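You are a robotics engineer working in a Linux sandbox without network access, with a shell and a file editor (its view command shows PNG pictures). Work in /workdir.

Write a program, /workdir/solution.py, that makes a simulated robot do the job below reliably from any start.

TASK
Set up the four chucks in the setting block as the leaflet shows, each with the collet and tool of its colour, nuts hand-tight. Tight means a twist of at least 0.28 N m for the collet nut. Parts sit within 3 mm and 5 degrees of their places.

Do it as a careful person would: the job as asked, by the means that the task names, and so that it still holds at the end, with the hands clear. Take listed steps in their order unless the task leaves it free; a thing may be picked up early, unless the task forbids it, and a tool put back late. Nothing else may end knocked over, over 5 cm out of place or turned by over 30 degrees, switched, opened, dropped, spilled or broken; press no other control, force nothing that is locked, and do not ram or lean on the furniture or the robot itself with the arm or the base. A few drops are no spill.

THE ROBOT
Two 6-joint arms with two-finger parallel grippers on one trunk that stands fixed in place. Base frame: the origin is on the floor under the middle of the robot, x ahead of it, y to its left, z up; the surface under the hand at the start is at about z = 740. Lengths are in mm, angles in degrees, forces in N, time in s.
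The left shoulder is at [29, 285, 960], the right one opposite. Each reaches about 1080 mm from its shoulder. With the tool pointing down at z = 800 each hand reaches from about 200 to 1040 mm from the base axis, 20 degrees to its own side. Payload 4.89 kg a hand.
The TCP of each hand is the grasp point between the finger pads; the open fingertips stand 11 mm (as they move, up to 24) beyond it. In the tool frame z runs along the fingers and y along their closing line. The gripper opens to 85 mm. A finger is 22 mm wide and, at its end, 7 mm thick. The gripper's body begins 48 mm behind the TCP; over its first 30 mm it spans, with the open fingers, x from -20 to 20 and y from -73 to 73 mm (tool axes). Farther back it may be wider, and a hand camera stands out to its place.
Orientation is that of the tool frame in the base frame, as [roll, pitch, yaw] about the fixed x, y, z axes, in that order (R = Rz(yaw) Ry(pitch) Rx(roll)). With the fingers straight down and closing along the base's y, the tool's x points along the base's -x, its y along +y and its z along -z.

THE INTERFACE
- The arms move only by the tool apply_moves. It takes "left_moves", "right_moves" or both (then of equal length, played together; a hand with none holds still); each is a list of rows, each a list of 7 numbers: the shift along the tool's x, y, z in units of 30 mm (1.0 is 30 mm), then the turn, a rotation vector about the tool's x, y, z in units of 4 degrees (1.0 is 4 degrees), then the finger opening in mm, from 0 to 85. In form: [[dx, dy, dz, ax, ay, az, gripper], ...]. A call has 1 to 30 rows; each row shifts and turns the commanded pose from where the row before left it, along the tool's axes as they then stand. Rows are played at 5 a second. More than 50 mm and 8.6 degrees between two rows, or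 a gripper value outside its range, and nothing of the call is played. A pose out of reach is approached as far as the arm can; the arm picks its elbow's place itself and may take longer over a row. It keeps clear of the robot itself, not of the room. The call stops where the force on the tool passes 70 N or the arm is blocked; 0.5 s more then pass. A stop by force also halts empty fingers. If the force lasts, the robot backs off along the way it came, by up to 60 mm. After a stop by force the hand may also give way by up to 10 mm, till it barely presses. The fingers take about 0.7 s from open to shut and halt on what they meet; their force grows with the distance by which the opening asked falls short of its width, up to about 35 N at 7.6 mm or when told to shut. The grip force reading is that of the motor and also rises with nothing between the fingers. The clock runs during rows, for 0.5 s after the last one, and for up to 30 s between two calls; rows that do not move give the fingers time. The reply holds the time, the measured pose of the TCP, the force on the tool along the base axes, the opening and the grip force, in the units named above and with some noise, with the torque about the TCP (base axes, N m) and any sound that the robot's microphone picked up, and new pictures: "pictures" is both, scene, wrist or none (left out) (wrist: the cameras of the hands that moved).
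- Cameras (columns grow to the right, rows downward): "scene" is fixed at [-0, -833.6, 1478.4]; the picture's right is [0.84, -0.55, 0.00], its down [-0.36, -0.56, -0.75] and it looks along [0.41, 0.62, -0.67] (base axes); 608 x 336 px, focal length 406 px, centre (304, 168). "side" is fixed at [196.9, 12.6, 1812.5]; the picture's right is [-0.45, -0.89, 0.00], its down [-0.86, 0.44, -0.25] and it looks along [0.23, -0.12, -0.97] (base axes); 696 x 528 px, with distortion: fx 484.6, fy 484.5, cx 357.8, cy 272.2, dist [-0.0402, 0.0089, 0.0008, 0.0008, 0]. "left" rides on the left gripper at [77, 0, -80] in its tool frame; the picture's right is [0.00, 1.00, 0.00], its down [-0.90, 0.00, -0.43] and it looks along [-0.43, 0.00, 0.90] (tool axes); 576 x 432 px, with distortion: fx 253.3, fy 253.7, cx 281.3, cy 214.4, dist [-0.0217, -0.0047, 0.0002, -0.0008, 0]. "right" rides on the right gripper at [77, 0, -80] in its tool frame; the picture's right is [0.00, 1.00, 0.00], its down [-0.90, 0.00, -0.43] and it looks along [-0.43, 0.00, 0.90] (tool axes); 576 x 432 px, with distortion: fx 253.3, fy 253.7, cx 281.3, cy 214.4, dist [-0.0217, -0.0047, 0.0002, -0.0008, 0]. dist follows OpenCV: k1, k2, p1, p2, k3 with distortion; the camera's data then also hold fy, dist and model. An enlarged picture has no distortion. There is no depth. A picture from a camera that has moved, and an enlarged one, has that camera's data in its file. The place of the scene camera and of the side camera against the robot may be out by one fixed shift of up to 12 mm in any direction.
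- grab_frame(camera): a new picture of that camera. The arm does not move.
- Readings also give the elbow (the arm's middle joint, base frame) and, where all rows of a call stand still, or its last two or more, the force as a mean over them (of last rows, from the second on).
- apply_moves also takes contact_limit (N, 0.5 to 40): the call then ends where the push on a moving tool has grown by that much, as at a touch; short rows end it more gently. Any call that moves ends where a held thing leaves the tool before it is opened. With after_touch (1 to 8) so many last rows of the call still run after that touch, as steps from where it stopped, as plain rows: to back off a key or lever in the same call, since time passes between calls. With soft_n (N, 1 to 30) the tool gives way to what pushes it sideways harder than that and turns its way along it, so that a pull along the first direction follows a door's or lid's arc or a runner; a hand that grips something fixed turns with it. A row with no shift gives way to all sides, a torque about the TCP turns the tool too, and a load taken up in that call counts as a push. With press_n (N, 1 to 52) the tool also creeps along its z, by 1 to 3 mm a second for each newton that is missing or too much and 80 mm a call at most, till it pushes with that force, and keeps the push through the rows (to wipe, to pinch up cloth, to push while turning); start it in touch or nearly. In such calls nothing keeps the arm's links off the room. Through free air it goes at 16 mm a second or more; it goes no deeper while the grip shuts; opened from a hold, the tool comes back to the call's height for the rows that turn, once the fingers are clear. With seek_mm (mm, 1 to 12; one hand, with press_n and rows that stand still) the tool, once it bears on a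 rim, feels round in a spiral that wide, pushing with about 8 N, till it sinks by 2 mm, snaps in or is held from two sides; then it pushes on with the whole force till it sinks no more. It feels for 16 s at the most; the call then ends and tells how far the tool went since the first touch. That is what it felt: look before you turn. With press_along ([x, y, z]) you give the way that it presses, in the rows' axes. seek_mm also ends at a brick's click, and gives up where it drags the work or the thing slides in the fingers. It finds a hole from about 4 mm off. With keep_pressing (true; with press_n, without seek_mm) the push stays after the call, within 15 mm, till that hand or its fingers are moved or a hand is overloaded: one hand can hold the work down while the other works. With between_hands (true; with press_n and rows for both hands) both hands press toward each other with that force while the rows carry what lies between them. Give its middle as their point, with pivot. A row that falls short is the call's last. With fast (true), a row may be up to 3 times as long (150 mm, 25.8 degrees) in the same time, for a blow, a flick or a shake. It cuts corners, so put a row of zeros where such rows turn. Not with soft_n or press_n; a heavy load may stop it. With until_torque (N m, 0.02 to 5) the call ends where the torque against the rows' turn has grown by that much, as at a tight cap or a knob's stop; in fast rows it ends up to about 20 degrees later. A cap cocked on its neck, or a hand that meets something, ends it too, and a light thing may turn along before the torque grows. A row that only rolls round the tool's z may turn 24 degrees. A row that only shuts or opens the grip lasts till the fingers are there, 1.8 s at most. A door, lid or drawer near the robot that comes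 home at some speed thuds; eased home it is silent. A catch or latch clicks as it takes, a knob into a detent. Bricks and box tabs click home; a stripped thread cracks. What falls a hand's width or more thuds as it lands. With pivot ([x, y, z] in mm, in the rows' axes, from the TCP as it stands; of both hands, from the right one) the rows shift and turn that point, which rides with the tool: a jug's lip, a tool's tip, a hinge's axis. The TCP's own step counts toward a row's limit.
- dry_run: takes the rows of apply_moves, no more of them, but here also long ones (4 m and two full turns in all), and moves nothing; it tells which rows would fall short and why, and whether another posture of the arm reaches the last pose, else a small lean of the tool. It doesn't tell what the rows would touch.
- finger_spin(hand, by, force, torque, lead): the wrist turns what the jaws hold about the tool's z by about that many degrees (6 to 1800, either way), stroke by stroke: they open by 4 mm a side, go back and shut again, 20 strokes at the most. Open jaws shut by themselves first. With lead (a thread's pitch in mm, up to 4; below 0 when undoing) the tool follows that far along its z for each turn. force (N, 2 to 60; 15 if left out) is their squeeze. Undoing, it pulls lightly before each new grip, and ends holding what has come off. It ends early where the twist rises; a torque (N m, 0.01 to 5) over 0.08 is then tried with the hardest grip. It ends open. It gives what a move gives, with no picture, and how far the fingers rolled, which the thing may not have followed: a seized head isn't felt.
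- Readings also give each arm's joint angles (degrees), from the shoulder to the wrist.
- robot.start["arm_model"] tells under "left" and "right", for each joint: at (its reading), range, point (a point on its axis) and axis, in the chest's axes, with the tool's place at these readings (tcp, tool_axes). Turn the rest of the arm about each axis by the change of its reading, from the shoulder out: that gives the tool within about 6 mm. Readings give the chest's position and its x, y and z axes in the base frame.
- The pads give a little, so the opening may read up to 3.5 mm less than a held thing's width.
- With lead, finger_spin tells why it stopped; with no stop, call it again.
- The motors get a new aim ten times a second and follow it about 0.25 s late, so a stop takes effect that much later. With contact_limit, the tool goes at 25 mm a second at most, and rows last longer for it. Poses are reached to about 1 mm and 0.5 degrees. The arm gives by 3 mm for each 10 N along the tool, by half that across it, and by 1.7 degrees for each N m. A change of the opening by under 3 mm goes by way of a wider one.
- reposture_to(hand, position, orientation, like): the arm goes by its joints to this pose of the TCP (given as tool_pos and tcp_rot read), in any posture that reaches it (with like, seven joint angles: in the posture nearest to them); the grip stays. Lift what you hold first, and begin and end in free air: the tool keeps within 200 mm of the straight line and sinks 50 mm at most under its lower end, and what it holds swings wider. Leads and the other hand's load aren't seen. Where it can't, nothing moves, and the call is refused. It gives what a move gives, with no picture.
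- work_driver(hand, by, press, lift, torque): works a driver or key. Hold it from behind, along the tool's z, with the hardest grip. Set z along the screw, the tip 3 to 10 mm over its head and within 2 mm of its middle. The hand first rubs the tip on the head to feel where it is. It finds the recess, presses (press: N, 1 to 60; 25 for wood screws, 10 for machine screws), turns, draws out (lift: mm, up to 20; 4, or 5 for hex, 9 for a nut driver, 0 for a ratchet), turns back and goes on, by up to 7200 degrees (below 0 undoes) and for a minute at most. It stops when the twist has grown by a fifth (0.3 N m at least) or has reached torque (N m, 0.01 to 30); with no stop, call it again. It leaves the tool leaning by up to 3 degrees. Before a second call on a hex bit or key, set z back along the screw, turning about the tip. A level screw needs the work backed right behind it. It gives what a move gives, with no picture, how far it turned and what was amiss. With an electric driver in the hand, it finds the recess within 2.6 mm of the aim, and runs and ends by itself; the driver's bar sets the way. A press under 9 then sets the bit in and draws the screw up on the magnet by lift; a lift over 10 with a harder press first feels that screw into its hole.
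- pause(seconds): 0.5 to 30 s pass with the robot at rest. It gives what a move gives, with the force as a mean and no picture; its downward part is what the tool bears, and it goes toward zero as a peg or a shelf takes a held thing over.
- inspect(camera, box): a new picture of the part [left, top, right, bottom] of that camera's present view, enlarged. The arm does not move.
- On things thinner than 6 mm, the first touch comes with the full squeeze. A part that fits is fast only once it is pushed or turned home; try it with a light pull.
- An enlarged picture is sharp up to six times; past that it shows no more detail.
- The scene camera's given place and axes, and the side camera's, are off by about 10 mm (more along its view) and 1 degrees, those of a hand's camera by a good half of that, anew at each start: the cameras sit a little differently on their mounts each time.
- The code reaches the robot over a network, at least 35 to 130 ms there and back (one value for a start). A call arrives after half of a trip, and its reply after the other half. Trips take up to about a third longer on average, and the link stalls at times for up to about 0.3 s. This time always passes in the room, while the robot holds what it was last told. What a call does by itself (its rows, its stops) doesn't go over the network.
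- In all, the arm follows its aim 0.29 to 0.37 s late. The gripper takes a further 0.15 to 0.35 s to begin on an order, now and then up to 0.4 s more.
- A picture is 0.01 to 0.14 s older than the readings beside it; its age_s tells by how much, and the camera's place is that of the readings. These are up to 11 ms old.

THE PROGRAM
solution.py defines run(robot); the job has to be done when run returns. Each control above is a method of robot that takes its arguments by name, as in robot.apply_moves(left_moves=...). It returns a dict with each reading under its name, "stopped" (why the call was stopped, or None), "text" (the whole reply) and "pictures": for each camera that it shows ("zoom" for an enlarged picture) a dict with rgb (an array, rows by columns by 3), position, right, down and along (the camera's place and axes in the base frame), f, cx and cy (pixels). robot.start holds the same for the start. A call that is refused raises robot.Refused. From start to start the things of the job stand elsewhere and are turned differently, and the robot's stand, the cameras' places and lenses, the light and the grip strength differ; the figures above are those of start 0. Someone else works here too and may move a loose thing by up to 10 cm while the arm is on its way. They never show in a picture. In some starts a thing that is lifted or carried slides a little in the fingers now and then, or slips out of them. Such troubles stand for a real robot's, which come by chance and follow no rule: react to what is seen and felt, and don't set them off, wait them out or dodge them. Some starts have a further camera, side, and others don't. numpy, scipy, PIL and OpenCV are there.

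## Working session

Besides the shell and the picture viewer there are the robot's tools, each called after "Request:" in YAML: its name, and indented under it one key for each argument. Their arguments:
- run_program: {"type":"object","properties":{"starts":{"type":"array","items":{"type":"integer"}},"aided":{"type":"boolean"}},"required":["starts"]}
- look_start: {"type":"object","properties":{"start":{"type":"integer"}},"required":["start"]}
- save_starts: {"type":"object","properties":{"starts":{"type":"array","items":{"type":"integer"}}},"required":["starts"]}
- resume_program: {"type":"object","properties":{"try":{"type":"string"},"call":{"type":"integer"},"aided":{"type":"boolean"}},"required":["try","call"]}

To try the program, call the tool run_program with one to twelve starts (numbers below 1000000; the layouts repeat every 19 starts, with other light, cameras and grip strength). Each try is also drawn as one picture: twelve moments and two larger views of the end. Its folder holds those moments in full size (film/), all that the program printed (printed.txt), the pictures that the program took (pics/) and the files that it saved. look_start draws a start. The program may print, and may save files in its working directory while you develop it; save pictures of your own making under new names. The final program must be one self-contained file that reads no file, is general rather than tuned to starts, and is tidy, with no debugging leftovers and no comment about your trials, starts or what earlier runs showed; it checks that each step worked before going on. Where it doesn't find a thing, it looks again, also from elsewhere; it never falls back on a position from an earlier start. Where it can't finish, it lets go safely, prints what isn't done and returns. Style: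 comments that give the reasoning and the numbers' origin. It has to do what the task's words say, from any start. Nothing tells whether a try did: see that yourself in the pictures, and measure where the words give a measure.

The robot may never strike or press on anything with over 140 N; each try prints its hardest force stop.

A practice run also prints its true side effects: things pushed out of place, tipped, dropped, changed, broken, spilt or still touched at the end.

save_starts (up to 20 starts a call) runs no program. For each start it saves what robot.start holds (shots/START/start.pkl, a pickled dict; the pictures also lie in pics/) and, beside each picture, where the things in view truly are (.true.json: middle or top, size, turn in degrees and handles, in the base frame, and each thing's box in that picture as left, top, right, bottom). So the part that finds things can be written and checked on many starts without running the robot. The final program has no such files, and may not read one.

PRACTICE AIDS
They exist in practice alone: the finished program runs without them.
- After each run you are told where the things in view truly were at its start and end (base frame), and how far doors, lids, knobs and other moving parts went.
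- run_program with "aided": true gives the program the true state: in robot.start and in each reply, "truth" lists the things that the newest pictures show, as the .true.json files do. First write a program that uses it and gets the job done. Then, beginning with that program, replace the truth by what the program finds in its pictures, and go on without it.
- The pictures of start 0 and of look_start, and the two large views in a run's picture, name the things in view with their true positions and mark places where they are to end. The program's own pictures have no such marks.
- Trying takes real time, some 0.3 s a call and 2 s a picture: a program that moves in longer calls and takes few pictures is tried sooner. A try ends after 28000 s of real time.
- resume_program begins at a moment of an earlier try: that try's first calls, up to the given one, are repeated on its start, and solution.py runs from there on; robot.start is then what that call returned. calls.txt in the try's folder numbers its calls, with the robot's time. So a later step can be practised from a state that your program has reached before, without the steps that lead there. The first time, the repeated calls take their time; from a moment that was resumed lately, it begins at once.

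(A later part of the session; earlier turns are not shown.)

```bash
cd /workdir && sed -n 1961,2263p solution.py
```

```text
        raise Trouble(f"there is no room to put the {shape.name} down")

    def make_room(self, part, goals):
        """Where a part cannot go to its socket in one grip, move what hinders that, or lay it better."""
        near = [other for gap, other in cheapest((other.gap(part.surface, 60).min(), other) for other in self.loose)
                if other is not part and gap < 60]
        blocking = (other for other in near if Planner(self, part, goals, ignored=other).plans())
        for mover in chain(blocking, [part], near):
            for aside in self.bench_goals(mover.shape, self.open_bench):
                plan = self.approach(mover, Planner(self, mover, aside).plans())
                if plan:
                    self.take(mover, plan)
                    self.put_down(plan.arm)
                    return
            # What stands in a rack can only be lifted.
            racked = mover.standing and (mover.shape.length > 60 or mover.bottom > TABLE + 2)
            if not racked and self.nudge(mover):
                return
        self.misses = []
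        raise Trouble(f"the {part.shape.name} lies out of the fingers' reach")

    # ------------------------------------------------------------ fitting a part

    def watch(self, arm, points, margin):
        """Near views of the points from the working hand and from the other one standing by."""
        views, observer = [arm.close_view(points, margin)], self.other(arm)
        if self.stand_by(observer):
            hand = Boxes(arm.pose, hand_boxes(arm.opening) + [[-1], [1]])
            views.append(observer.close_view(points, margin).behind([hand]))
        return views

    def socket_shift(self, k, part, views, spread):
        """How far off its place the views show a socket, or the chuck in it, past the given part."""
        stack = self.stacks[k]
        base, outline = (stack[0].pose, stack[0].shape.outline) if stack else (self.block.pose, Block.outline)
        screens = [part] + (self.screens(stack[0]) if stack else self.fitted)
        pose, share = fit_edges(outline, base.shifted, [spread] * 3, [view.behind(screens) for view in views],
                                (2 * spread + 1, 2, 1.5, 1))
        return (pose.p - base.p) * (share > 0.35)

    def register(self, k, part, views):
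        """From half a metre a view can be 2 mm out, so it is brought into line with the socket."""
        for view in views:
            view.reading = view.reading.shifted(-self.socket_shift(k, part, [view], 1.2))

    def sight(self, arm, k):
        """Check the grip over a socket; returns the part's seat as the same views show it."""
        rim = self.block.socket(k) + 24 * heading(np.arange(0, 360, 45))
        views = self.watch(arm, np.vstack([arm.load.surface, rim]), 12)
        self.register(k, arm.load, views[1:])
        self.check_grip(arm, views)
        if arm.held.shape is NUT:
            arm.held.pose = arm.pose.inverse() @ right_way_round(NUT, arm.load.pose, views)
        return self.seat(k, arm.held.shape).p + self.socket_shift(k, arm.load, views, 0.7)

    def hover(self, arm, k):
        """Carry the held part to 18 mm over its socket: low, and not across the other sockets."""
        planner = Planner(self, arm.load, self.seat_goals(k, arm.held.shape))
        front = np.r_[(self.block.socket(k) - 90 * self.block.pose.R[:, 0])[:2], arm.aim.p[2]]
        via = front if norm((arm.aim.p - self.block.socket(k))[:2]) > 100 else None
        for _, put in planner.puts(arm, arm.held.pose, arm.pose.R, 5):
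            if self.travel(arm, put.shifted(Z * (self.mouth(k) + 18 - (put @ arm.held.pose).p[2])), [put], via):
                return
        raise Trouble(f"the {arm.held.shape.name} cannot be brought to its socket in this grip")

    def lower(self, arm, seat):
        """Lower the held part by feel; returns whether it went in. If not, the hand goes back up."""
        shape, start = arm.held.shape, arm.aim
        R = swing(arm.load.pose.axis, Z) @ arm.pose.R
        seated = Pose(seat - R @ arm.held.pose.p, R)
        # Where the narrow fit begins, and how near its seat the part must get, both over the seat.
        entry, enough = {"chuck": (9, 8.5), "collet": (14, 13), "nut": (5, 2.8), "tool": (34, 22)}[shape.kind]

        def left():
            return arm.pose.p[2] - seated.p[2]

        arm.settle(seated.at_height(arm.pose.p[2]), within=2)
        if not arm.feel_to(seated.p[2] + entry + 2.5, limit=4):
            # A bore's chamfer catches within 1 mm. Should the middle fail, six places round it are tried.
            for push, aside in [(4, 0), (8, 0)] + [(6, 1.4 * heading(way)) for way in (0, 120, 240, 60, 180, 300)]:
                poised = seated.shifted(Z * max(left(), entry + 2) + aside)
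                arm.settle(poised, within=0.4 if shape.kind == "tool" else 0.7)
                # The first few mm go in a move of their own, in which the arm strays least.
                if not arm.feel_to(seated.p[2] + entry - 4, limit=push, mm=2):
                    arm.feel_to(seated.p[2] - 2, limit=push, mm=3)
                if left() < enough:
                    return True
                arm.move(arm.aim.shifted(Z * 3))
        arm.move(start, mm=15)
        return False

    def insert(self, arm, k):
        """Line the held part up over its socket by sight, lower it and let go."""
        for _ in range(4):
            self.hover(arm, k)
            seat = self.sight(arm, k)
            lined_up = angle(arm.load.pose.axis, Z) < 5 and norm((arm.load.pose.p - seat)[:2]) < 8
            if lined_up and self.lower(arm, seat):
                arm.let_go(arm.opening + 9)
                return
        raise Trouble(f"the {arm.held.shape.name} does not go in")

    def height_over_seat(self, arm, k, shape):
        """How high a part stands over its seat, by sight; infinite if it is not there or askew."""
        seat, socket = self.seat(k, shape), self.block.socket(k)
        self.rise(arm)
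        self.look_at(arm, socket + Z * 50, 250, 0, 55)
        views = self.watch(arm, [socket + Z * 20, seat.outward(Z * shape.length)], 28)
        if shape is NUT:
            self.register(k, Part(shape, seat.shifted(Z * -3)), views)
        others = [part for part in self.fitted if part.shape is not shape or part not in self.stacks[k]]
        views = [view.behind([self.block] + others) for view in views]
        pose, share = max((refine(shape, seat.shifted(Z * z), views, (4, 3, 2, 1, 1), shift=0.8, lift=4, tip=1.5)
                           for z in ((-4, 1) if shape is NUT else (0, 6))), key=itemgetter(1))
        # A nut is so squat that even a cocked one meets half of the upright outline.
        upright = share > (0.58 if shape is NUT else 0.35) and angle(pose.axis, Z) < 7
        return pose.p[2] - seat.p[2] if upright else np.inf

    # ------------------------------------------------------------ turning chucks and nuts

    def straddle(self, k, tip, width):
        """Put an open, upright hand around what stands in a socket, its fingertips at that height."""
        pose = Pose(np.r_[self.block.socket(k)[:2], tip + fingertip(width)], tool_axes(90))
        # A hand stands upright most easily about 550 mm from its base.
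        for arm in sorted(self.arms, key=lambda arm: abs(norm((pose.p - arm.linkage.points[0])[:2]) - 550)):
            self.stand_by(self.other(arm))
            if self.travel(arm, pose.at_height(max(self.mouth(k), tip + 28) + 35), onward=[pose]):
                break
        else:
            raise Trouble(f"neither hand can stand upright over socket T{k + 1}")
        arm.set_grip(width + 10)
        arm.settle(pose.at_height(arm.pose.p[2]), within=2.5)
        touched = arm.feel_to(pose.p[2], limit=5)
        if touched and arm.pose.p[2] > pose.p[2] + 4:
            raise Trouble(f"something is in the way at socket T{k + 1}")
        height = arm.pose.p[2] if touched else np.clip(arm.pose.p[2], pose.p[2] - 1.5, pose.p[2] + 1.5)
        arm.settle(pose.at_height(height), within=0.5)
        return arm

    def drop_over_keys(self, k):
        """Turn a chuck that rests on the drive keys, pressing lightly, until its slots take them."""
        # The fingertips come down on the chuck's ring, so that they cannot slide any farther.
        shape = CHUCKS[k]
        ring = self.seat(k, shape).p[2] + Block.KEY + shape.hold[0] - 2
        arm = self.straddle(k, ring + 2, shape.width)
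        arm.set_grip(0)
        start, way = arm.pose, -1
        # 10 N bends the arm by 3 mm, which pushes the slots in as they pass at 15 degrees a second.
        arm.play([arm.aim] * 2, press_n=10)
        for _ in range(9):
            # Between yaw 100 and -100 the camera stays on the near side, away from the leaflet.
            left = 100 - way * lean_and_yaw(arm.aim.R)[1]
            bumped = arm.play([arm.aim] * 2 + arm.rolled(way * min(left, 48), 3), press_n=10, until_torque=0.22)
            if arm.pose.p[2] - fingertip(shape.width) < ring - 3:
                break
            if bumped or left < 50:
                way = -way
            if norm((arm.pose.p - start.p)[:2]) > 0.7:
                arm.settle(Pose(start.p, tool_axes(lean_and_yaw(arm.aim.R)[1])), within=0.6)
        arm.let_go(shape.width + 10)
        return arm

    def stroke(self, arm, degrees, step, torque, sink=0.0):
        """Grip the nut, turn it clockwise, let go and come back; returns whether the torque came."""
        start = arm.pose
        arm.set_grip(0)
        if abs(arm.opening - NUT.width) > 3.5:
            arm.let_go(NUT.width + 10)
            raise Trouble("the fingers did not close on the nut")
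        stopped = arm.play(arm.rolled(-degrees, step, sink), until_torque=torque)
        arm.let_go(NUT.width + 10)
        back = arm.rolled(90 - lean_and_yaw(arm.aim.R)[1], 22)
        arm.play(back + steps(back[-1], [Pose(start.p, tool_axes(90))]))
        return "torque" in (stopped or "")

    def start_nut(self, k):
        """Run a nut on by two turns: fast on its thread, while the collet still takes the tool."""
        arm = self.straddle(k, self.seat(k, NUT).p[2] + 7, NUT.width)
        for _ in range(4):
            if self.stroke(arm, 180, 20, 0.25, sink=0.75 * self.THREAD_PITCH):
                break
        return arm

    def tighten(self, k):
        # With the fingertips 11 mm down the nut, the longest tool ends 4 mm short of the palm.
        arm = self.straddle(k, self.seat(k, NUT).p[2] - self.NUT_TRAVEL + NUT.length - 11, NUT.width)
        if not any(self.stroke(arm, 180, 20, 0.2, sink=self.THREAD_PITCH / 2) for _ in range(10)):
            raise Trouble(f"the nut of T{k + 1} does not come home")
        # Aim well over the 0.28 N m asked. A weak grip slips at about 0.45, and then less has to do.
        if not any(self.stroke(arm, 45, 3, torque) for torque in (0.44, 0.38, 0.32)):
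            raise Trouble(f"the fingers slip on the nut of T{k + 1}")
        if abs(self.height_over_seat(arm, k, NUT) + self.NUT_TRAVEL) > 2.5:
            raise Trouble(f"the nut of T{k + 1} is tight but not down")
        self.tight[k] = True

    # ------------------------------------------------------------ the order of work

    def finish(self, k, shape, arm):
        """Turn home what stands in a socket and check it by sight; returns whether it is right."""
        part = Part(shape, self.seat(k, shape).shifted(Z * Block.KEY))
        self.loose.append(part)
        height = self.height_over_seat(arm, k, shape)
        for _ in range(3):
            if shape.kind in ("chuck", "collet") and 3 < height < 9:    # the chuck is on top of the keys
                arm = self.drop_over_keys(k)
            elif shape is NUT and -2 < height < 6:          # a cocked nut rights itself when turned
                arm = self.start_nut(k)
            else:
                break
            height = self.height_over_seat(arm, k, shape)
        if not (-7 < height <= -2 if shape is NUT else abs(height) <= 3):
            return False
        part.pose = self.seat(k, shape).shifted(Z * height * (shape is NUT))
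        self.loose.remove(part)
        self.stacks[k].append(part)
        return True

    def bring(self, k, shape, rank):
        """One try at fitting the nearest such part, or a farther one; returns whether it is in place."""
        choice = cheapest((norm(part.mark - self.block.socket(k)), part) for part in self.loose if part.shape is shape)
        if not choice:
            raise Trouble(f"the {shape.name} is nowhere to be seen")
        _, part = choice[rank % len(choice)]
        if not part.standing and not self.examine(part):
            self.lookalikes.append(part)
            raise Trouble(f"the {shape.name} is not where it seemed to be")
        goals = self.seat_goals(k, shape)
        plan = self.approach(part, Planner(self, part, goals).plans())
        if not plan:
            self.make_room(part, goals)
            return False
        self.take(part, plan)
        self.insert(plan.arm, k)
        return self.finish(k, shape, plan.arm)

    def free_hands(self):
        """Set down what a hand still holds, by feel if no good place is found, and lift it clear."""
        for arm in self.arms:
            with suppress(Trouble):
                if arm.held:
                    self.put_down(arm)
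            with suppress(Trouble):
                if arm.held:
                    arm.feel_to(TABLE, limit=4)
            if arm.grip == 0:
                arm.let_go(arm.opening + 10)
            self.rise(arm)

    def recover(self, k, shape):
        """After a try that did not end with the part in place, find out how things stand."""
        self.free_hands()
        arm = min(self.arms, key=lambda arm: norm(self.block.socket(k) - arm.linkage.points[0]))
        # A part that slips out over its socket often drops right into it.
        self.attempt(self.finish, k, shape, arm)
        self.survey()

    def fit_all(self, step, shapes):
        """Fit one kind of part. Standing ones go first: they fall easily and hinder lying ones."""
        tries = [0] * len(shapes)
        while pending := [k for k, stack in enumerate(self.stacks) if len(stack) == step and tries[k] < self.TRIES]:
            k = min(pending, key=lambda k: (tries[k] // 2, not any(
                part.standing for part in self.loose if part.shape is shapes[k])))
            if not self.attempt(self.bring, k, shapes[k], tries[k] // 2):
                self.attempt(self.recover, k, shapes[k])
            tries[k] += 1

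    def attempt(self, action, k, *details):
        try:
            return action(k, *details)
        except Trouble as trouble:
            print(f"T{k + 1}: {trouble}")
            self.free_hands()
            return False

    def work(self):
        for attempt in range(3):
            with suppress(*[Trouble] * (attempt < 2)):
                self.get_bearings()
                break
        for step, shapes in enumerate((CHUCKS, COLLETS, [NUT] * 4, TOOLS)):
            self.fit_all(step, shapes)
        for k, _ in product(range(4), range(3)):
            if len(self.stacks[k]) == len(KINDS) and not self.tight[k]:
                self.attempt(self.tighten, k)

    def report(self):
        for k, (colour, stack) in enumerate(zip(COLOURS, self.stacks)):
            undone = ["chuck", "collet", "nut", "tool", "tightening"][len(stack) + self.tight[k]:]
            print(f"T{k + 1} ({colour}):", "not done: " + ", ".join(undone) if undone else "done")


def run(robot):
    job = Job(robot)
    try:
        job.work()
    except (Trouble, robot.Refused) as trouble:
        print("Giving up:", trouble)
    with suppress(Trouble, robot.Refused):
        job.free_hands()
        for arm in job.arms:
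            if not (job.terrain and job.stand_by(arm)):
                job.park(arm)
    job.report()
```

```bash
cd /workdir && cp solution.py bak/final_candidate_026.py && md5sum solution.py
```

```text
7f799a73e9ee7d30292323fa28a6d678  solution.py
```

Request:
run_program:
  starts: [301,302,303,304,305,306,307,308,309,310,311,312]

```text
start 301: the program ran to its end; ended at 4099 s after 3270 calls; force stops 0; side effects: none; picture: runs/026_start301/film.png
truly, at the start (base frame, mm): red-ringed chuck middle [473.0, -19.0, 797.0], turned -160.0 degrees; red collet middle [390.0, -278.0, 757.0], turned 98.0 degrees; red-collared touch stylus middle [440.0, -508.0, 788.0], turned -90.0 degrees; yellow-ringed chuck middle [302.0, 129.0, 797.0], turned -143.0 degrees; yellow collet middle [439.0, -321.0, 757.0], turned -6.0 degrees; yellow-collared twist drill middle [440.0, -466.0, 793.0], turned -90.0 degrees; green-ringed chuck middle [519.0, 261.0, 760.0], turned 172.0 degrees; green collet middle [563.0, -459.0, 757.0], turned 58.0 degrees; green-collared reamer middle [440.0, -382.0, 791.0], turned -90.0 degrees; blue-ringed chuck middle [409.0, -199.0, 797.0], turned -71.0 degrees; blue collet middle [474.0, -246.0, 757.0], turned -42.0 degrees; blue-collared countersink middle [400.0, -451.0, 780.0], turned 109.0 degrees; collet nut middle [309.0, -46.0, 752.0], turned -123.0 degrees; collet nut middle [522.0, 65.0, 752.0], turned 66.0 degrees; collet nut middle [335.0, -216.0, 752.0], turned 141.0 degrees; collet nut middle [314.0, -120.0, 752.0], turned -20.0 degrees
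truly, at the end (base frame, mm): red-ringed chuck middle [530.0, -54.0, 803.0], turned 90.0 degrees; red collet middle [531.0, -54.0, 854.0], turned 103.0 degrees; red-collared touch stylus middle [440.0, -508.0, 788.0], turned -90.0 degrees; yellow-ringed chuck middle [530.0, -131.0, 803.0], turned 90.0 degrees; yellow collet middle [530.0, -131.0, 854.0], turned 158.0 degrees; yellow-collared twist drill middle [530.0, -131.0, 887.0], turned 27.0 degrees; green-ringed chuck middle [530.0, -209.0, 803.0], turned 90.0 degrees; green collet middle [530.0, -209.0, 854.0], turned 99.0 degrees; green-collared reamer middle [531.0, -209.0, 885.0], turned 62.0 degrees; blue-ringed chuck middle [530.0, -288.0, 803.0], turned -90.0 degrees; blue collet middle [530.0, -288.0, 854.0], turned -36.0 degrees; blue-collared countersink middle [530.0, -288.0, 877.0], turned 139.0 degrees; collet nut middle [530.0, -288.0, 863.0], turned 39.0 degrees; collet nut middle [522.0, 65.0, 752.0], turned 66.0 degrees; collet nut middle [530.0, -131.0, 863.0], turned -59.0 degrees; collet nut middle [530.0, -209.0, 863.0], turned 143.0 degrees
T1: the red collet slipped out of the fingers
T2: the yellow collet slipped out of the fingers
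T2: the fingers did not close on the yellow collet
T1: the nut is no longer where it was
T1: the nut is no longer where it was
T2: the nut is no longer where it was
T1: the nut is nowhere to be seen
T1: the nut is nowhere to be seen
T1: the nut is nowhere to be seen
T1: the nut is nowhere to be seen
T1: the nut is nowhere to be seen
T1: the nut is no longer where it was
T1: the nut is nowhere to be seen
T1: the nut is nowhere to be seen
T1: the nut is nowhere to be seen
T1: the nut is nowhere to be seen
T1 (red): not done: nut, tool, tightening
T2 (yellow): done
T3 (green): done
T4 (blue): done

start 302: the program ran to its end; ended at 1341 s after 901 calls; force stops 0; side effects: none; picture: runs/026_start302/film.png
truly, at the start (base frame, mm): red-ringed chuck middle [662.0, 158.0, 797.0], turned 73.0 degrees; red collet middle [676.0, 51.0, 757.0], turned 13.0 degrees; red-collared touch stylus middle [740.0, -308.0, 788.0], turned -90.0 degrees; yellow-ringed chuck middle [600.0, 302.0, 797.0], turned 56.0 degrees; yellow collet middle [867.0, -312.0, 757.0], turned 112.0 degrees; yellow-collared twist drill middle [740.0, -266.0, 793.0], turned -90.0 degrees; green-ringed chuck middle [787.0, 446.0, 760.0], turned -176.0 degrees; green collet middle [716.0, -124.0, 757.0], turned -42.0 degrees; green-collared reamer middle [740.0, -182.0, 791.0], turned -90.0 degrees; blue-ringed chuck middle [742.0, 124.0, 797.0], turned -99.0 degrees; blue collet middle [810.0, -243.0, 757.0], turned 104.0 degrees; blue-collared countersink middle [591.0, -319.0, 780.0], turned 84.0 degrees; collet nut middle [714.0, 460.0, 752.0], turned -104.0 degrees; collet nut middle [726.0, -58.0, 752.0], turned -74.0 degrees; collet nut middle [635.0, -31.0, 752.0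], turned -57.0 degrees; collet nut middle [648.0, -370.0, 752.0], turned -28.0 degrees
truly, at the end (base frame, mm): red-ringed chuck middle [830.0, 146.0, 803.0], turned -89.0 degrees; red collet middle [830.0, 146.0, 854.0], turned 22.0 degrees; red-collared touch stylus middle [830.0, 146.0, 882.0], turned -73.0 degrees; yellow-ringed chuck middle [830.0, 69.0, 803.0], turned -89.0 degrees; yellow collet middle [829.0, 69.0, 854.0], turned 111.0 degrees; yellow-collared twist drill middle [829.0, 69.0, 887.0], turned 9.0 degrees; green-ringed chuck middle [830.0, -9.0, 803.0], turned 91.0 degrees; green collet middle [830.0, -9.0, 854.0], turned -24.0 degrees; green-collared reamer middle [830.0, -9.0, 885.0], turned -85.0 degrees; blue-ringed chuck middle [830.0, -87.0, 803.0], turned 90.0 degrees; blue collet middle [830.0, -87.0, 854.0], turned 129.0 degrees; blue-collared countersink middle [830.0, -87.0, 877.0], turned 94.0 degrees; collet nut middle [830.0, -87.0, 863.0], turned 45.0 degrees; collet nut middle [830.0, 146.0, 863.0], turned 88.0 degrees; collet nut middle [830.0, 69.0, 863.0], turned 104.0 degrees; collet nut middle [830.0, -9.0, 863.0], turned -157.0 degrees
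T3: the nut is no longer where it was
T1 (red): done
T2 (yellow): done
T3 (green): done
T4 (blue): done

start 303: the program ran to its end; ended at 1750 s after 1307 calls; force stops 0; side effects: none; picture: runs/026_start303/film.png
truly, at the start (base frame, mm): red-ringed chuck middle [786.0, 142.0, 797.0], turned 119.0 degrees; red collet middle [741.0, -355.0, 757.0], turned 105.0 degrees; red-collared touch stylus middle [640.0, -408.0, 788.0], turned -90.0 degrees; yellow-ringed chuck middle [504.0, 90.0, 797.0], turned 34.0 degrees; yellow collet middle [618.0, -162.0, 757.0], turned 28.0 degrees; yellow-collared twist drill middle [640.0, -366.0, 793.0], turned -90.0 degrees; green-ringed chuck middle [648.0, 351.0, 760.0], turned 168.0 degrees; green collet middle [491.0, -41.0, 757.0], turned 119.0 degrees; green-collared reamer middle [640.0, -282.0, 791.0], turned -90.0 degrees; blue-ringed chuck middle [615.0, 24.0, 760.0], turned 84.0 degrees; blue collet middle [630.0, -214.0, 757.0], turned -16.0 degrees; blue-collared countersink middle [760.0, -288.0, 780.0], turned 87.0 degrees; collet nut middle [531.0, -136.0, 752.0], turned 113.0 degrees; collet nut middle [613.0, -75.0, 752.0], turned -92.0 degrees; collet nut middle [569.0, -14.0, 752.0], turned -77.0 degrees; collet nut middle [496.0, -319.0, 752.0], turned -149.0 degrees
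truly, at the end (base frame, mm): red-ringed chuck middle [730.0, 48.0, 803.0], turned -90.0 degrees; red collet middle [730.0, 47.0, 854.0], turned 88.0 degrees; red-collared touch stylus middle [730.0, 48.0, 882.0], turned 1.0 degrees; yellow-ringed chuck middle [730.0, -31.0, 803.0], turned -90.0 degrees; yellow collet middle [730.0, -32.0, 854.0], turned 42.0 degrees; yellow-collared twist drill middle [730.0, -32.0, 887.0], turned -77.0 degrees; green-ringed chuck middle [730.0, -109.0, 803.0], turned -90.0 degrees; green collet middle [731.0, -109.0, 854.0], turned 121.0 degrees; green-collared reamer middle [730.0, -109.0, 885.0], turned -78.0 degrees; blue-ringed chuck middle [730.0, -187.0, 803.0], turned -90.0 degrees; blue collet middle [731.0, -188.0, 854.0], turned 50.0 degrees; blue-collared countersink middle [731.0, -188.0, 877.0], turned 119.0 degrees; collet nut middle [730.0, -109.0, 863.0], turned -87.0 degrees; collet nut middle [730.0, 48.0, 863.0], turned 39.0 degrees; collet nut middle [730.0, -31.0, 863.0], turned 85.0 degrees; collet nut middle [730.0, -187.0, 863.0], turned 37.0 degrees
T1: the red chuck slipped out of the fingers
T1: the red collet slipped out of the fingers
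T1: the nut slipped out of the fingers
T4: the nut slipped out of the fingers
T1 (red): done
T2 (yellow): done
T3 (green): done
T4 (blue): done

start 304: the program ran to its end; ended at 1388 s after 879 calls; force stops 0; side effects: none; picture: runs/026_start304/film.png
truly, at the start (base frame, mm): red-ringed chuck middle [418.0, 207.0, 797.0], turned -162.0 degrees; red collet middle [566.0, -613.0, 757.0], turned -141.0 degrees; red-collared touch stylus middle [490.0, -558.0, 788.0], turned -90.0 degrees; yellow-ringed chuck middle [336.0, -86.0, 797.0], turned 100.0 degrees; yellow collet middle [424.0, -606.0, 757.0], turned -65.0 degrees; yellow-collared twist drill middle [490.0, -516.0, 793.0], turned -90.0 degrees; green-ringed chuck middle [462.0, -82.0, 760.0], turned -89.0 degrees; green collet middle [321.0, -152.0, 751.0], turned -88.0 degrees; green-collared reamer middle [490.0, -432.0, 791.0], turned -90.0 degrees; blue-ringed chuck middle [379.0, -163.0, 760.0], turned -65.0 degrees; blue collet middle [337.0, -295.0, 757.0], turned -77.0 degrees; blue-collared countersink middle [499.0, -354.0, 780.0], turned 18.0 degrees; collet nut middle [585.0, 151.0, 752.0], turned -78.0 degrees; collet nut middle [491.0, -272.0, 752.0], turned -174.0 degrees; collet nut middle [588.0, 29.0, 752.0], turned 103.0 degrees; collet nut middle [470.0, -206.0, 752.0], turned -82.0 degrees
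truly, at the end (base frame, mm): red-ringed chuck middle [580.0, -104.0, 803.0], turned 89.0 degrees; red collet middle [580.0, -103.0, 854.0], turned -92.0 degrees; red-collared touch stylus middle [580.0, -103.0, 882.0], turned 0.0 degrees; yellow-ringed chuck middle [580.0, -181.0, 803.0], turned 91.0 degrees; yellow collet middle [580.0, -181.0, 854.0], turned 45.0 degrees; yellow-collared twist drill middle [579.0, -181.0, 887.0], turned 32.0 degrees; green-ringed chuck middle [580.0, -260.0, 803.0], turned 91.0 degrees; green collet middle [580.0, -260.0, 854.0], turned 128.0 degrees; green-collared reamer middle [580.0, -260.0, 885.0], turned -33.0 degrees; blue-ringed chuck middle [580.0, -337.0, 803.0], turned -89.0 degrees; blue collet middle [580.0, -338.0, 854.0], turned -43.0 degrees; blue-collared countersink middle [580.0, -338.0, 877.0], turned 19.0 degrees; collet nut middle [580.0, -337.0, 863.0], turned 84.0 degrees; collet nut middle [580.0, -260.0, 863.0], turned -12.0 degrees; collet nut middle [580.0, -104.0, 863.0], turned -111.0 degrees; collet nut middle [580.0, -181.0, 863.0], turned 103.0 degrees
T1 (red): done
T2 (yellow): done
T3 (green): done
T4 (blue): done

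start 305: the program ran to its end; ended at 1230 s after 810 calls; force stops 0; side effects: none; picture: runs/026_start305/film.png
truly, at the start (base frame, mm): red-ringed chuck middle [425.0, 322.0, 797.0], turned 106.0 degrees; red collet middle [479.0, -281.0, 757.0], turned -10.0 degrees; red-collared touch stylus middle [390.0, -408.0, 788.0], turned -90.0 degrees; yellow-ringed chuck middle [387.0, -138.0, 797.0], turned -13.0 degrees; yellow collet middle [287.0, -127.0, 757.0], turned 166.0 degrees; yellow-collared twist drill middle [390.0, -366.0, 793.0], turned -90.0 degrees; green-ringed chuck middle [292.0, 341.0, 797.0], turned 112.0 degrees; green collet middle [228.0, -361.0, 757.0], turned 0.0 degrees; green-collared reamer middle [390.0, -282.0, 791.0], turned -90.0 degrees; blue-ringed chuck middle [361.0, -38.0, 797.0], turned -33.0 degrees; blue collet middle [404.0, -221.0, 757.0], turned 11.0 degrees; blue-collared countersink middle [452.0, -347.0, 780.0], turned 179.0 degrees; collet nut middle [285.0, -43.0, 752.0], turned 97.0 degrees; collet nut middle [361.0, 79.0, 752.0], turned -56.0 degrees; collet nut middle [339.0, -221.0, 752.0], turned -150.0 degrees; collet nut middle [530.0, -341.0, 752.0], turned 97.0 degrees
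truly, at the end (base frame, mm): red-ringed chuck middle [480.0, 47.0, 803.0], turned -89.0 degrees; red collet middle [480.0, 47.0, 854.0], turned -26.0 degrees; red-collared touch stylus middle [480.0, 47.0, 882.0], turned -16.0 degrees; yellow-ringed chuck middle [480.0, -31.0, 803.0], turned -90.0 degrees; yellow collet middle [480.0, -30.0, 854.0], turned 171.0 degrees; yellow-collared twist drill middle [480.0, -30.0, 887.0], turned 34.0 degrees; green-ringed chuck middle [480.0, -109.0, 803.0], turned 91.0 degrees; green collet middle [481.0, -109.0, 854.0], turned 4.0 degrees; green-collared reamer middle [481.0, -109.0, 885.0], turned -66.0 degrees; blue-ringed chuck middle [480.0, -187.0, 803.0], turned -91.0 degrees; blue collet middle [480.0, -187.0, 854.0], turned 10.0 degrees; blue-collared countersink middle [480.0, -187.0, 877.0], turned -154.0 degrees; collet nut middle [480.0, -31.0, 863.0], turned -104.0 degrees; collet nut middle [480.0, 47.0, 863.0], turned 60.0 degrees; collet nut middle [480.0, -109.0, 863.0], turned -33.0 degrees; collet nut middle [480.0, -187.0, 863.0], turned -74.0 degrees
T1 (red): done
T2 (yellow): done
T3 (green): done
T4 (blue): done

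start 306: the program ran to its end; ended at 1285 s after 839 calls; force stops 0; side effects: none; picture: runs/026_start306/film.png
truly, at the start (base frame, mm): red-ringed chuck middle [304.0, 235.0, 797.0], turned 10.0 degrees; red collet middle [288.0, -217.0, 757.0], turned 69.0 degrees; red-collared touch stylus middle [440.0, -408.0, 788.0], turned -90.0 degrees; yellow-ringed chuck middle [325.0, 30.0, 797.0], turned 178.0 degrees; yellow collet middle [311.0, -135.0, 757.0], turned -23.0 degrees; yellow-collared twist drill middle [440.0, -366.0, 793.0], turned -90.0 degrees; green-ringed chuck middle [467.0, 75.0, 760.0], turned -171.0 degrees; green collet middle [308.0, -463.0, 757.0], turned -135.0 degrees; green-collared reamer middle [440.0, -282.0, 791.0], turned -90.0 degrees; blue-ringed chuck middle [440.0, -114.0, 763.0], turned 33.0 degrees; blue collet middle [579.0, -363.0, 757.0], turned 118.0 degrees; blue-collared countersink middle [452.0, -40.0, 780.0], turned 71.0 degrees; collet nut middle [424.0, 22.0, 752.0], turned -65.0 degrees; collet nut middle [567.0, 215.0, 752.0], turned 162.0 degrees; collet nut middle [366.0, -120.0, 752.0], turned -88.0 degrees; collet nut middle [435.0, -211.0, 752.0], turned -133.0 degrees
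truly, at the end (base frame, mm): red-ringed chuck middle [530.0, 47.0, 803.0], turned -89.0 degrees; red collet middle [530.0, 46.0, 854.0], turned 86.0 degrees; red-collared touch stylus middle [530.0, 46.0, 882.0], turned 2.0 degrees; yellow-ringed chuck middle [530.0, -31.0, 803.0], turned 89.0 degrees; yellow collet middle [530.0, -30.0, 854.0], turned -22.0 degrees; yellow-collared twist drill middle [530.0, -30.0, 887.0], turned -88.0 degrees; green-ringed chuck middle [530.0, -110.0, 803.0], turned 91.0 degrees; green collet middle [530.0, -109.0, 854.0], turned -135.0 degrees; green-collared reamer middle [530.0, -109.0, 885.0], turned -59.0 degrees; blue-ringed chuck middle [530.0, -187.0, 803.0], turned 90.0 degrees; blue collet middle [529.0, -187.0, 854.0], turned 147.0 degrees; blue-collared countersink middle [530.0, -187.0, 877.0], turned 71.0 degrees; collet nut middle [530.0, 47.0, 863.0], turned 114.0 degrees; collet nut middle [530.0, -187.0, 863.0], turned -81.0 degrees; collet nut middle [530.0, -31.0, 863.0], turned 68.0 degrees; collet nut middle [530.0, -110.0, 863.0], turned 88.0 degrees
T1 (red): done
T2 (yellow): done
T3 (green): done
T4 (blue): done

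start 307: the program ran to its end; ended at 1382 s after 909 calls; force stops 0; side effects: none; picture: runs/026_start307/film.png
truly, at the start (base frame, mm): red-ringed chuck middle [422.0, -208.0, 797.0], turned -76.0 degrees; red collet middle [240.0, -325.0, 757.0], turned 56.0 degrees; red-collared touch stylus middle [390.0, -558.0, 788.0], turned -90.0 degrees; yellow-ringed chuck middle [337.0, -151.0, 760.0], turned -24.0 degrees; yellow collet middle [349.0, -607.0, 757.0], turned 118.0 degrees; yellow-collared twist drill middle [390.0, -516.0, 793.0], turned -90.0 degrees; green-ringed chuck middle [246.0, 114.0, 797.0], turned -73.0 degrees; green collet middle [249.0, -512.0, 757.0], turned -75.0 degrees; green-collared reamer middle [390.0, -432.0, 791.0], turned -90.0 degrees; blue-ringed chuck middle [389.0, -71.0, 760.0], turned 97.0 degrees; blue collet middle [428.0, -635.0, 757.0], turned 47.0 degrees; blue-collared countersink middle [231.0, -395.0, 780.0], turned -11.0 degrees; collet nut middle [529.0, 171.0, 752.0], turned 107.0 degrees; collet nut middle [328.0, -258.0, 752.0], turned -140.0 degrees; collet nut middle [363.0, -349.0, 752.0], turned -176.0 degrees; collet nut middle [255.0, -171.0, 752.0], turned -148.0 degrees
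truly, at the end (base frame, mm): red-ringed chuck middle [480.0, -104.0, 803.0], turned -90.0 degrees; red collet middle [480.0, -104.0, 854.0], turned 61.0 degrees; red-collared touch stylus middle [480.0, -104.0, 882.0], turned -13.0 degrees; yellow-ringed chuck middle [480.0, -181.0, 803.0], turned -90.0 degrees; yellow collet middle [480.0, -180.0, 854.0], turned -155.0 degrees; yellow-collared twist drill middle [481.0, -180.0, 887.0], turned -52.0 degrees; green-ringed chuck middle [480.0, -260.0, 803.0], turned 89.0 degrees; green collet middle [480.0, -259.0, 854.0], turned -34.0 degrees; green-collared reamer middle [480.0, -259.0, 885.0], turned -60.0 degrees; blue-ringed chuck middle [480.0, -336.0, 803.0], turned -91.0 degrees; blue collet middle [480.0, -337.0, 854.0], turned 73.0 degrees; blue-collared countersink middle [481.0, -337.0, 877.0], turned 34.0 degrees; collet nut middle [480.0, -336.0, 863.0], turned -122.0 degrees; collet nut middle [480.0, -104.0, 863.0], turned 52.0 degrees; collet nut middle [480.0, -181.0, 863.0], turned 0.0 degrees; collet nut middle [480.0, -260.0, 863.0], turned 26.0 degrees
T1: the fingers did not close on the red collet
T1 (red): done
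T2 (yellow): done
T3 (green): done
T4 (blue): done

start 308: the program ran to its end; ended at 1673 s after 1162 calls; force stops 0; side effects: none; picture: runs/026_start308/film.png
truly, at the start (base frame, mm): red-ringed chuck middle [562.0, 214.0, 797.0], turned 126.0 degrees; red collet middle [420.0, -327.0, 757.0], turned -12.0 degrees; red-collared touch stylus middle [440.0, -508.0, 788.0], turned -90.0 degrees; yellow-ringed chuck middle [295.0, 53.0, 797.0], turned 122.0 degrees; yellow collet middle [506.0, -425.0, 757.0], turned -13.0 degrees; yellow-collared twist drill middle [440.0, -466.0, 793.0], turned -90.0 degrees; green-ringed chuck middle [573.0, 51.0, 797.0], turned 67.0 degrees; green collet middle [273.0, -284.0, 757.0], turned 150.0 degrees; green-collared reamer middle [440.0, -382.0, 791.0], turned -90.0 degrees; blue-ringed chuck middle [345.0, -26.0, 760.0], turned 9.0 degrees; blue collet middle [452.0, -243.0, 757.0], turned -170.0 degrees; blue-collared countersink middle [443.0, -175.0, 780.0], turned 128.0 degrees; collet nut middle [339.0, -98.0, 752.0], turned 20.0 degrees; collet nut middle [375.0, -182.0, 752.0], turned 57.0 degrees; collet nut middle [296.0, -207.0, 752.0], turned -132.0 degrees; collet nut middle [425.0, -95.0, 752.0], turned -168.0 degrees
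truly, at the end (base frame, mm): red-ringed chuck middle [530.0, -53.0, 803.0], turned 91.0 degrees; red collet middle [531.0, -53.0, 854.0], turned 80.0 degrees; red-collared touch stylus middle [531.0, -53.0, 882.0], turned 16.0 degrees; yellow-ringed chuck middle [530.0, -131.0, 803.0], turned 91.0 degrees; yellow collet middle [530.0, -131.0, 854.0], turned 3.0 degrees; yellow-collared twist drill middle [530.0, -131.0, 887.0], turned -1.0 degrees; green-ringed chuck middle [530.0, -210.0, 803.0], turned -89.0 degrees; green collet middle [530.0, -210.0, 854.0], turned 111.0 degrees; green-collared reamer middle [530.0, -210.0, 885.0], turned -72.0 degrees; blue-ringed chuck middle [530.0, -287.0, 803.0], turned -89.0 degrees; blue collet middle [530.0, -288.0, 854.0], turned 176.0 degrees; blue-collared countersink middle [530.0, -288.0, 877.0], turned 130.0 degrees; collet nut middle [530.0, -210.0, 863.0], turned 177.0 degrees; collet nut middle [530.0, -131.0, 863.0], turned -126.0 degrees; collet nut middle [530.0, -287.0, 863.0], turned 56.0 degrees; collet nut middle [530.0, -53.0, 863.0], turned -6.0 degrees
T3: the green collet slipped out of the fingers
T4: the nut slipped out of the fingers
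T2: the yellow tool does not go in
T1 (red): done
T2 (yellow): done
T3 (green): done
T4 (blue): done

start 309: the program ran to its end; ended at 1365 s after 841 calls; force stops 0; side effects: none; picture: runs/026_start309/film.png
truly, at the start (base frame, mm): red-ringed chuck middle [533.0, 105.0, 797.0], turned 14.0 degrees; red collet middle [319.0, -274.0, 757.0], turned -112.0 degrees; red-collared touch stylus middle [390.0, -508.0, 788.0], turned -90.0 degrees; yellow-ringed chuck middle [453.0, 273.0, 797.0], turned -152.0 degrees; yellow collet middle [226.0, -309.0, 757.0], turned 83.0 degrees; yellow-collared twist drill middle [390.0, -466.0, 793.0], turned -90.0 degrees; green-ringed chuck middle [367.0, -137.0, 760.0], turned -90.0 degrees; green collet middle [298.0, -577.0, 757.0], turned 39.0 degrees; green-collared reamer middle [390.0, -382.0, 791.0], turned -90.0 degrees; blue-ringed chuck middle [267.0, -208.0, 797.0], turned -34.0 degrees; blue collet middle [519.0, -381.0, 757.0], turned -79.0 degrees; blue-collared countersink middle [593.0, -548.0, 780.0], turned -15.0 degrees; collet nut middle [319.0, -66.0, 752.0], turned 39.0 degrees; collet nut middle [390.0, -277.0, 752.0], turned 56.0 degrees; collet nut middle [395.0, -46.0, 752.0], turned 167.0 degrees; collet nut middle [260.0, 17.0, 752.0], turned -116.0 degrees
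truly, at the end (base frame, mm): red-ringed chuck middle [480.0, -53.0, 803.0], turned -91.0 degrees; red collet middle [479.0, -53.0, 854.0], turned -114.0 degrees; red-collared touch stylus middle [479.0, -53.0, 882.0], turned 14.0 degrees; yellow-ringed chuck middle [480.0, -131.0, 803.0], turned 89.0 degrees; yellow collet middle [481.0, -131.0, 854.0], turned 103.0 degrees; yellow-collared twist drill middle [480.0, -131.0, 887.0], turned -50.0 degrees; green-ringed chuck middle [480.0, -210.0, 803.0], turned -90.0 degrees; green collet middle [479.0, -210.0, 854.0], turned 113.0 degrees; green-collared reamer middle [480.0, -210.0, 885.0], turned -82.0 degrees; blue-ringed chuck middle [480.0, -287.0, 803.0], turned -91.0 degrees; blue collet middle [480.0, -287.0, 854.0], turned -50.0 degrees; blue-collared countersink middle [480.0, -287.0, 877.0], turned 15.0 degrees; collet nut middle [480.0, -210.0, 863.0], turned -156.0 degrees; collet nut middle [480.0, -131.0, 863.0], turned -111.0 degrees; collet nut middle [480.0, -53.0, 863.0], turned -3.0 degrees; collet nut middle [480.0, -287.0, 863.0], turned 45.0 degrees
T1 (red): done
T2 (yellow): done
T3 (green): done
T4 (blue): done

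start 310: the program ran to its end; ended at 1341 s after 903 calls; force stops 0; side effects: none; picture: runs/026_start310/film.png
truly, at the start (base frame, mm): red-ringed chuck middle [411.0, -134.0, 797.0], turned -34.0 degrees; red collet middle [352.0, -425.0, 757.0], turned 12.0 degrees; red-collared touch stylus middle [490.0, -558.0, 788.0], turned -90.0 degrees; yellow-ringed chuck middle [395.0, 175.0, 797.0], turned 22.0 degrees; yellow collet middle [339.0, -377.0, 757.0], turned -102.0 degrees; yellow-collared twist drill middle [490.0, -516.0, 793.0], turned -90.0 degrees; green-ringed chuck middle [513.0, -249.0, 797.0], turned -73.0 degrees; green collet middle [336.0, -234.0, 757.0], turned -6.0 degrees; green-collared reamer middle [490.0, -432.0, 791.0], turned -90.0 degrees; blue-ringed chuck middle [555.0, 211.0, 797.0], turned 134.0 degrees; blue collet middle [686.0, -533.0, 757.0], turned -178.0 degrees; blue-collared countersink middle [503.0, -188.0, 780.0], turned -11.0 degrees; collet nut middle [354.0, 34.0, 752.0], turned -1.0 degrees; collet nut middle [719.0, 84.0, 752.0], turned -11.0 degrees; collet nut middle [613.0, -20.0, 752.0], turned 100.0 degrees; collet nut middle [454.0, -346.0, 752.0], turned 84.0 degrees
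truly, at the end (base frame, mm): red-ringed chuck middle [580.0, -104.0, 803.0], turned -90.0 degrees; red collet middle [581.0, -104.0, 854.0], turned 69.0 degrees; red-collared touch stylus middle [581.0, -104.0, 882.0], turned -16.0 degrees; yellow-ringed chuck middle [580.0, -181.0, 803.0], turned -89.0 degrees; yellow collet middle [580.0, -181.0, 854.0], turned -72.0 degrees; yellow-collared twist drill middle [581.0, -181.0, 887.0], turned 157.0 degrees; green-ringed chuck middle [580.0, -260.0, 803.0], turned -90.0 degrees; green collet middle [580.0, -259.0, 854.0], turned 24.0 degrees; green-collared reamer middle [580.0, -260.0, 885.0], turned 124.0 degrees; blue-ringed chuck middle [580.0, -338.0, 803.0], turned 89.0 degrees; blue collet middle [580.0, -338.0, 854.0], turned -52.0 degrees; blue-collared countersink middle [581.0, -338.0, 877.0], turned -10.0 degrees; collet nut middle [580.0, -260.0, 863.0], turned 162.0 degrees; collet nut middle [580.0, -338.0, 863.0], turned 137.0 degrees; collet nut middle [580.0, -104.0, 863.0], turned -113.0 degrees; collet nut middle [580.0, -181.0, 863.0], turned -88.0 degrees
T4: the blue collet slipped out of the fingers
T1 (red): done
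T2 (yellow): done
T3 (green): done
T4 (blue): done

start 311: the program ran to its end; ended at 1223 s after 789 calls; force stops 0; side effects: none; picture: runs/026_start311/film.png
truly, at the start (base frame, mm): red-ringed chuck middle [256.0, 114.0, 797.0], turned -79.0 degrees; red collet middle [470.0, -507.0, 757.0], turned 41.0 degrees; red-collared touch stylus middle [390.0, -458.0, 788.0], turned -90.0 degrees; yellow-ringed chuck middle [268.0, 226.0, 797.0], turned 55.0 degrees; yellow collet middle [423.0, -532.0, 757.0], turned 88.0 degrees; yellow-collared twist drill middle [390.0, -416.0, 793.0], turned -90.0 degrees; green-ringed chuck middle [336.0, 13.0, 797.0], turned 173.0 degrees; green collet middle [477.0, -340.0, 757.0], turned 88.0 degrees; green-collared reamer middle [390.0, -332.0, 791.0], turned -90.0 degrees; blue-ringed chuck middle [389.0, -162.0, 797.0], turned -171.0 degrees; blue collet middle [494.0, -405.0, 757.0], turned -126.0 degrees; blue-collared countersink middle [255.0, -438.0, 780.0], turned -160.0 degrees; collet nut middle [378.0, -73.0, 752.0], turned 58.0 degrees; collet nut middle [256.0, -50.0, 752.0], turned 19.0 degrees; collet nut middle [259.0, -205.0, 752.0], turned 148.0 degrees; collet nut middle [372.0, -243.0, 752.0], turned 19.0 degrees
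truly, at the end (base frame, mm): red-ringed chuck middle [480.0, -3.0, 803.0], turned -89.0 degrees; red collet middle [480.0, -3.0, 854.0], turned 86.0 degrees; red-collared touch stylus middle [480.0, -3.0, 882.0], turned -13.0 degrees; yellow-ringed chuck middle [480.0, -81.0, 803.0], turned -89.0 degrees; yellow collet middle [480.0, -81.0, 854.0], turned 155.0 degrees; yellow-collared twist drill middle [480.0, -81.0, 887.0], turned 120.0 degrees; green-ringed chuck middle [480.0, -160.0, 803.0], turned 89.0 degrees; green collet middle [480.0, -160.0, 854.0], turned 149.0 degrees; green-collared reamer middle [480.0, -160.0, 885.0], turned -61.0 degrees; blue-ringed chuck middle [480.0, -237.0, 803.0], turned 90.0 degrees; blue collet middle [480.0, -237.0, 854.0], turned -80.0 degrees; blue-collared countersink middle [480.0, -238.0, 877.0], turned -101.0 degrees; collet nut middle [480.0, -3.0, 863.0], turned -141.0 degrees; collet nut middle [480.0, -237.0, 863.0], turned -180.0 degrees; collet nut middle [480.0, -160.0, 863.0], turned -51.0 degrees; collet nut middle [480.0, -81.0, 863.0], turned -166.0 degrees
T1 (red): done
T2 (yellow): done
T3 (green): done
T4 (blue): done

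start 312: the program ran to its end; ended at 1845 s after 1243 calls; force stops 0; side effects: none; picture: runs/026_start312/film.png
truly, at the start (base frame, mm): red-ringed chuck middle [535.0, 136.0, 797.0], turned 45.0 degrees; red collet middle [379.0, -501.0, 757.0], turned 175.0 degrees; red-collared touch stylus middle [390.0, -458.0, 788.0], turned -90.0 degrees; yellow-ringed chuck middle [413.0, 253.0, 797.0], turned 129.0 degrees; yellow collet middle [320.0, -214.0, 757.0], turned -87.0 degrees; yellow-collared twist drill middle [390.0, -416.0, 793.0], turned -90.0 degrees; green-ringed chuck middle [356.0, 4.0, 797.0], turned 119.0 degrees; green collet middle [517.0, -330.0, 757.0], turned 134.0 degrees; green-collared reamer middle [390.0, -332.0, 791.0], turned -90.0 degrees; blue-ringed chuck middle [346.0, -78.0, 797.0], turned 180.0 degrees; blue collet middle [254.0, 18.0, 757.0], turned -170.0 degrees; blue-collared countersink middle [288.0, -517.0, 780.0], turned 48.0 degrees; collet nut middle [254.0, -134.0, 752.0], turned -154.0 degrees; collet nut middle [386.0, -233.0, 752.0], turned -165.0 degrees; collet nut middle [241.0, -416.0, 752.0], turned 161.0 degrees; collet nut middle [264.0, -221.0, 752.0], turned 154.0 degrees
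truly, at the end (base frame, mm): red-ringed chuck middle [480.0, -3.0, 803.0], turned 91.0 degrees; red collet middle [480.0, -3.0, 854.0], turned -65.0 degrees; red-collared touch stylus middle [480.0, -3.0, 882.0], turned 16.0 degrees; yellow-ringed chuck middle [480.0, -81.0, 803.0], turned 90.0 degrees; yellow collet middle [480.0, -81.0, 854.0], turned -84.0 degrees; yellow-collared twist drill middle [480.0, -81.0, 887.0], turned 59.0 degrees; green-ringed chuck middle [480.0, -159.0, 803.0], turned 91.0 degrees; green collet middle [480.0, -159.0, 854.0], turned 89.0 degrees; green-collared reamer middle [480.0, -159.0, 885.0], turned -43.0 degrees; blue-ringed chuck middle [480.0, -237.0, 803.0], turned 90.0 degrees; blue collet middle [480.0, -237.0, 854.0], turned 175.0 degrees; blue-collared countersink middle [480.0, -237.0, 877.0], turned 108.0 degrees; collet nut middle [480.0, -81.0, 863.0], turned 9.0 degrees; collet nut middle [480.0, -3.0, 863.0], turned 27.0 degrees; collet nut middle [480.0, -237.0, 863.0], turned -21.0 degrees; collet nut middle [480.0, -159.0, 863.0], turned -59.0 degrees
T1: the red chuck slipped out of the fingers
T1: the red chuck slipped out of the fingers
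T1: the red chuck cannot be brought to its socket in this grip
T1 (red): done
T2 (yellow): done
T3 (green): done
T4 (blue): done
```

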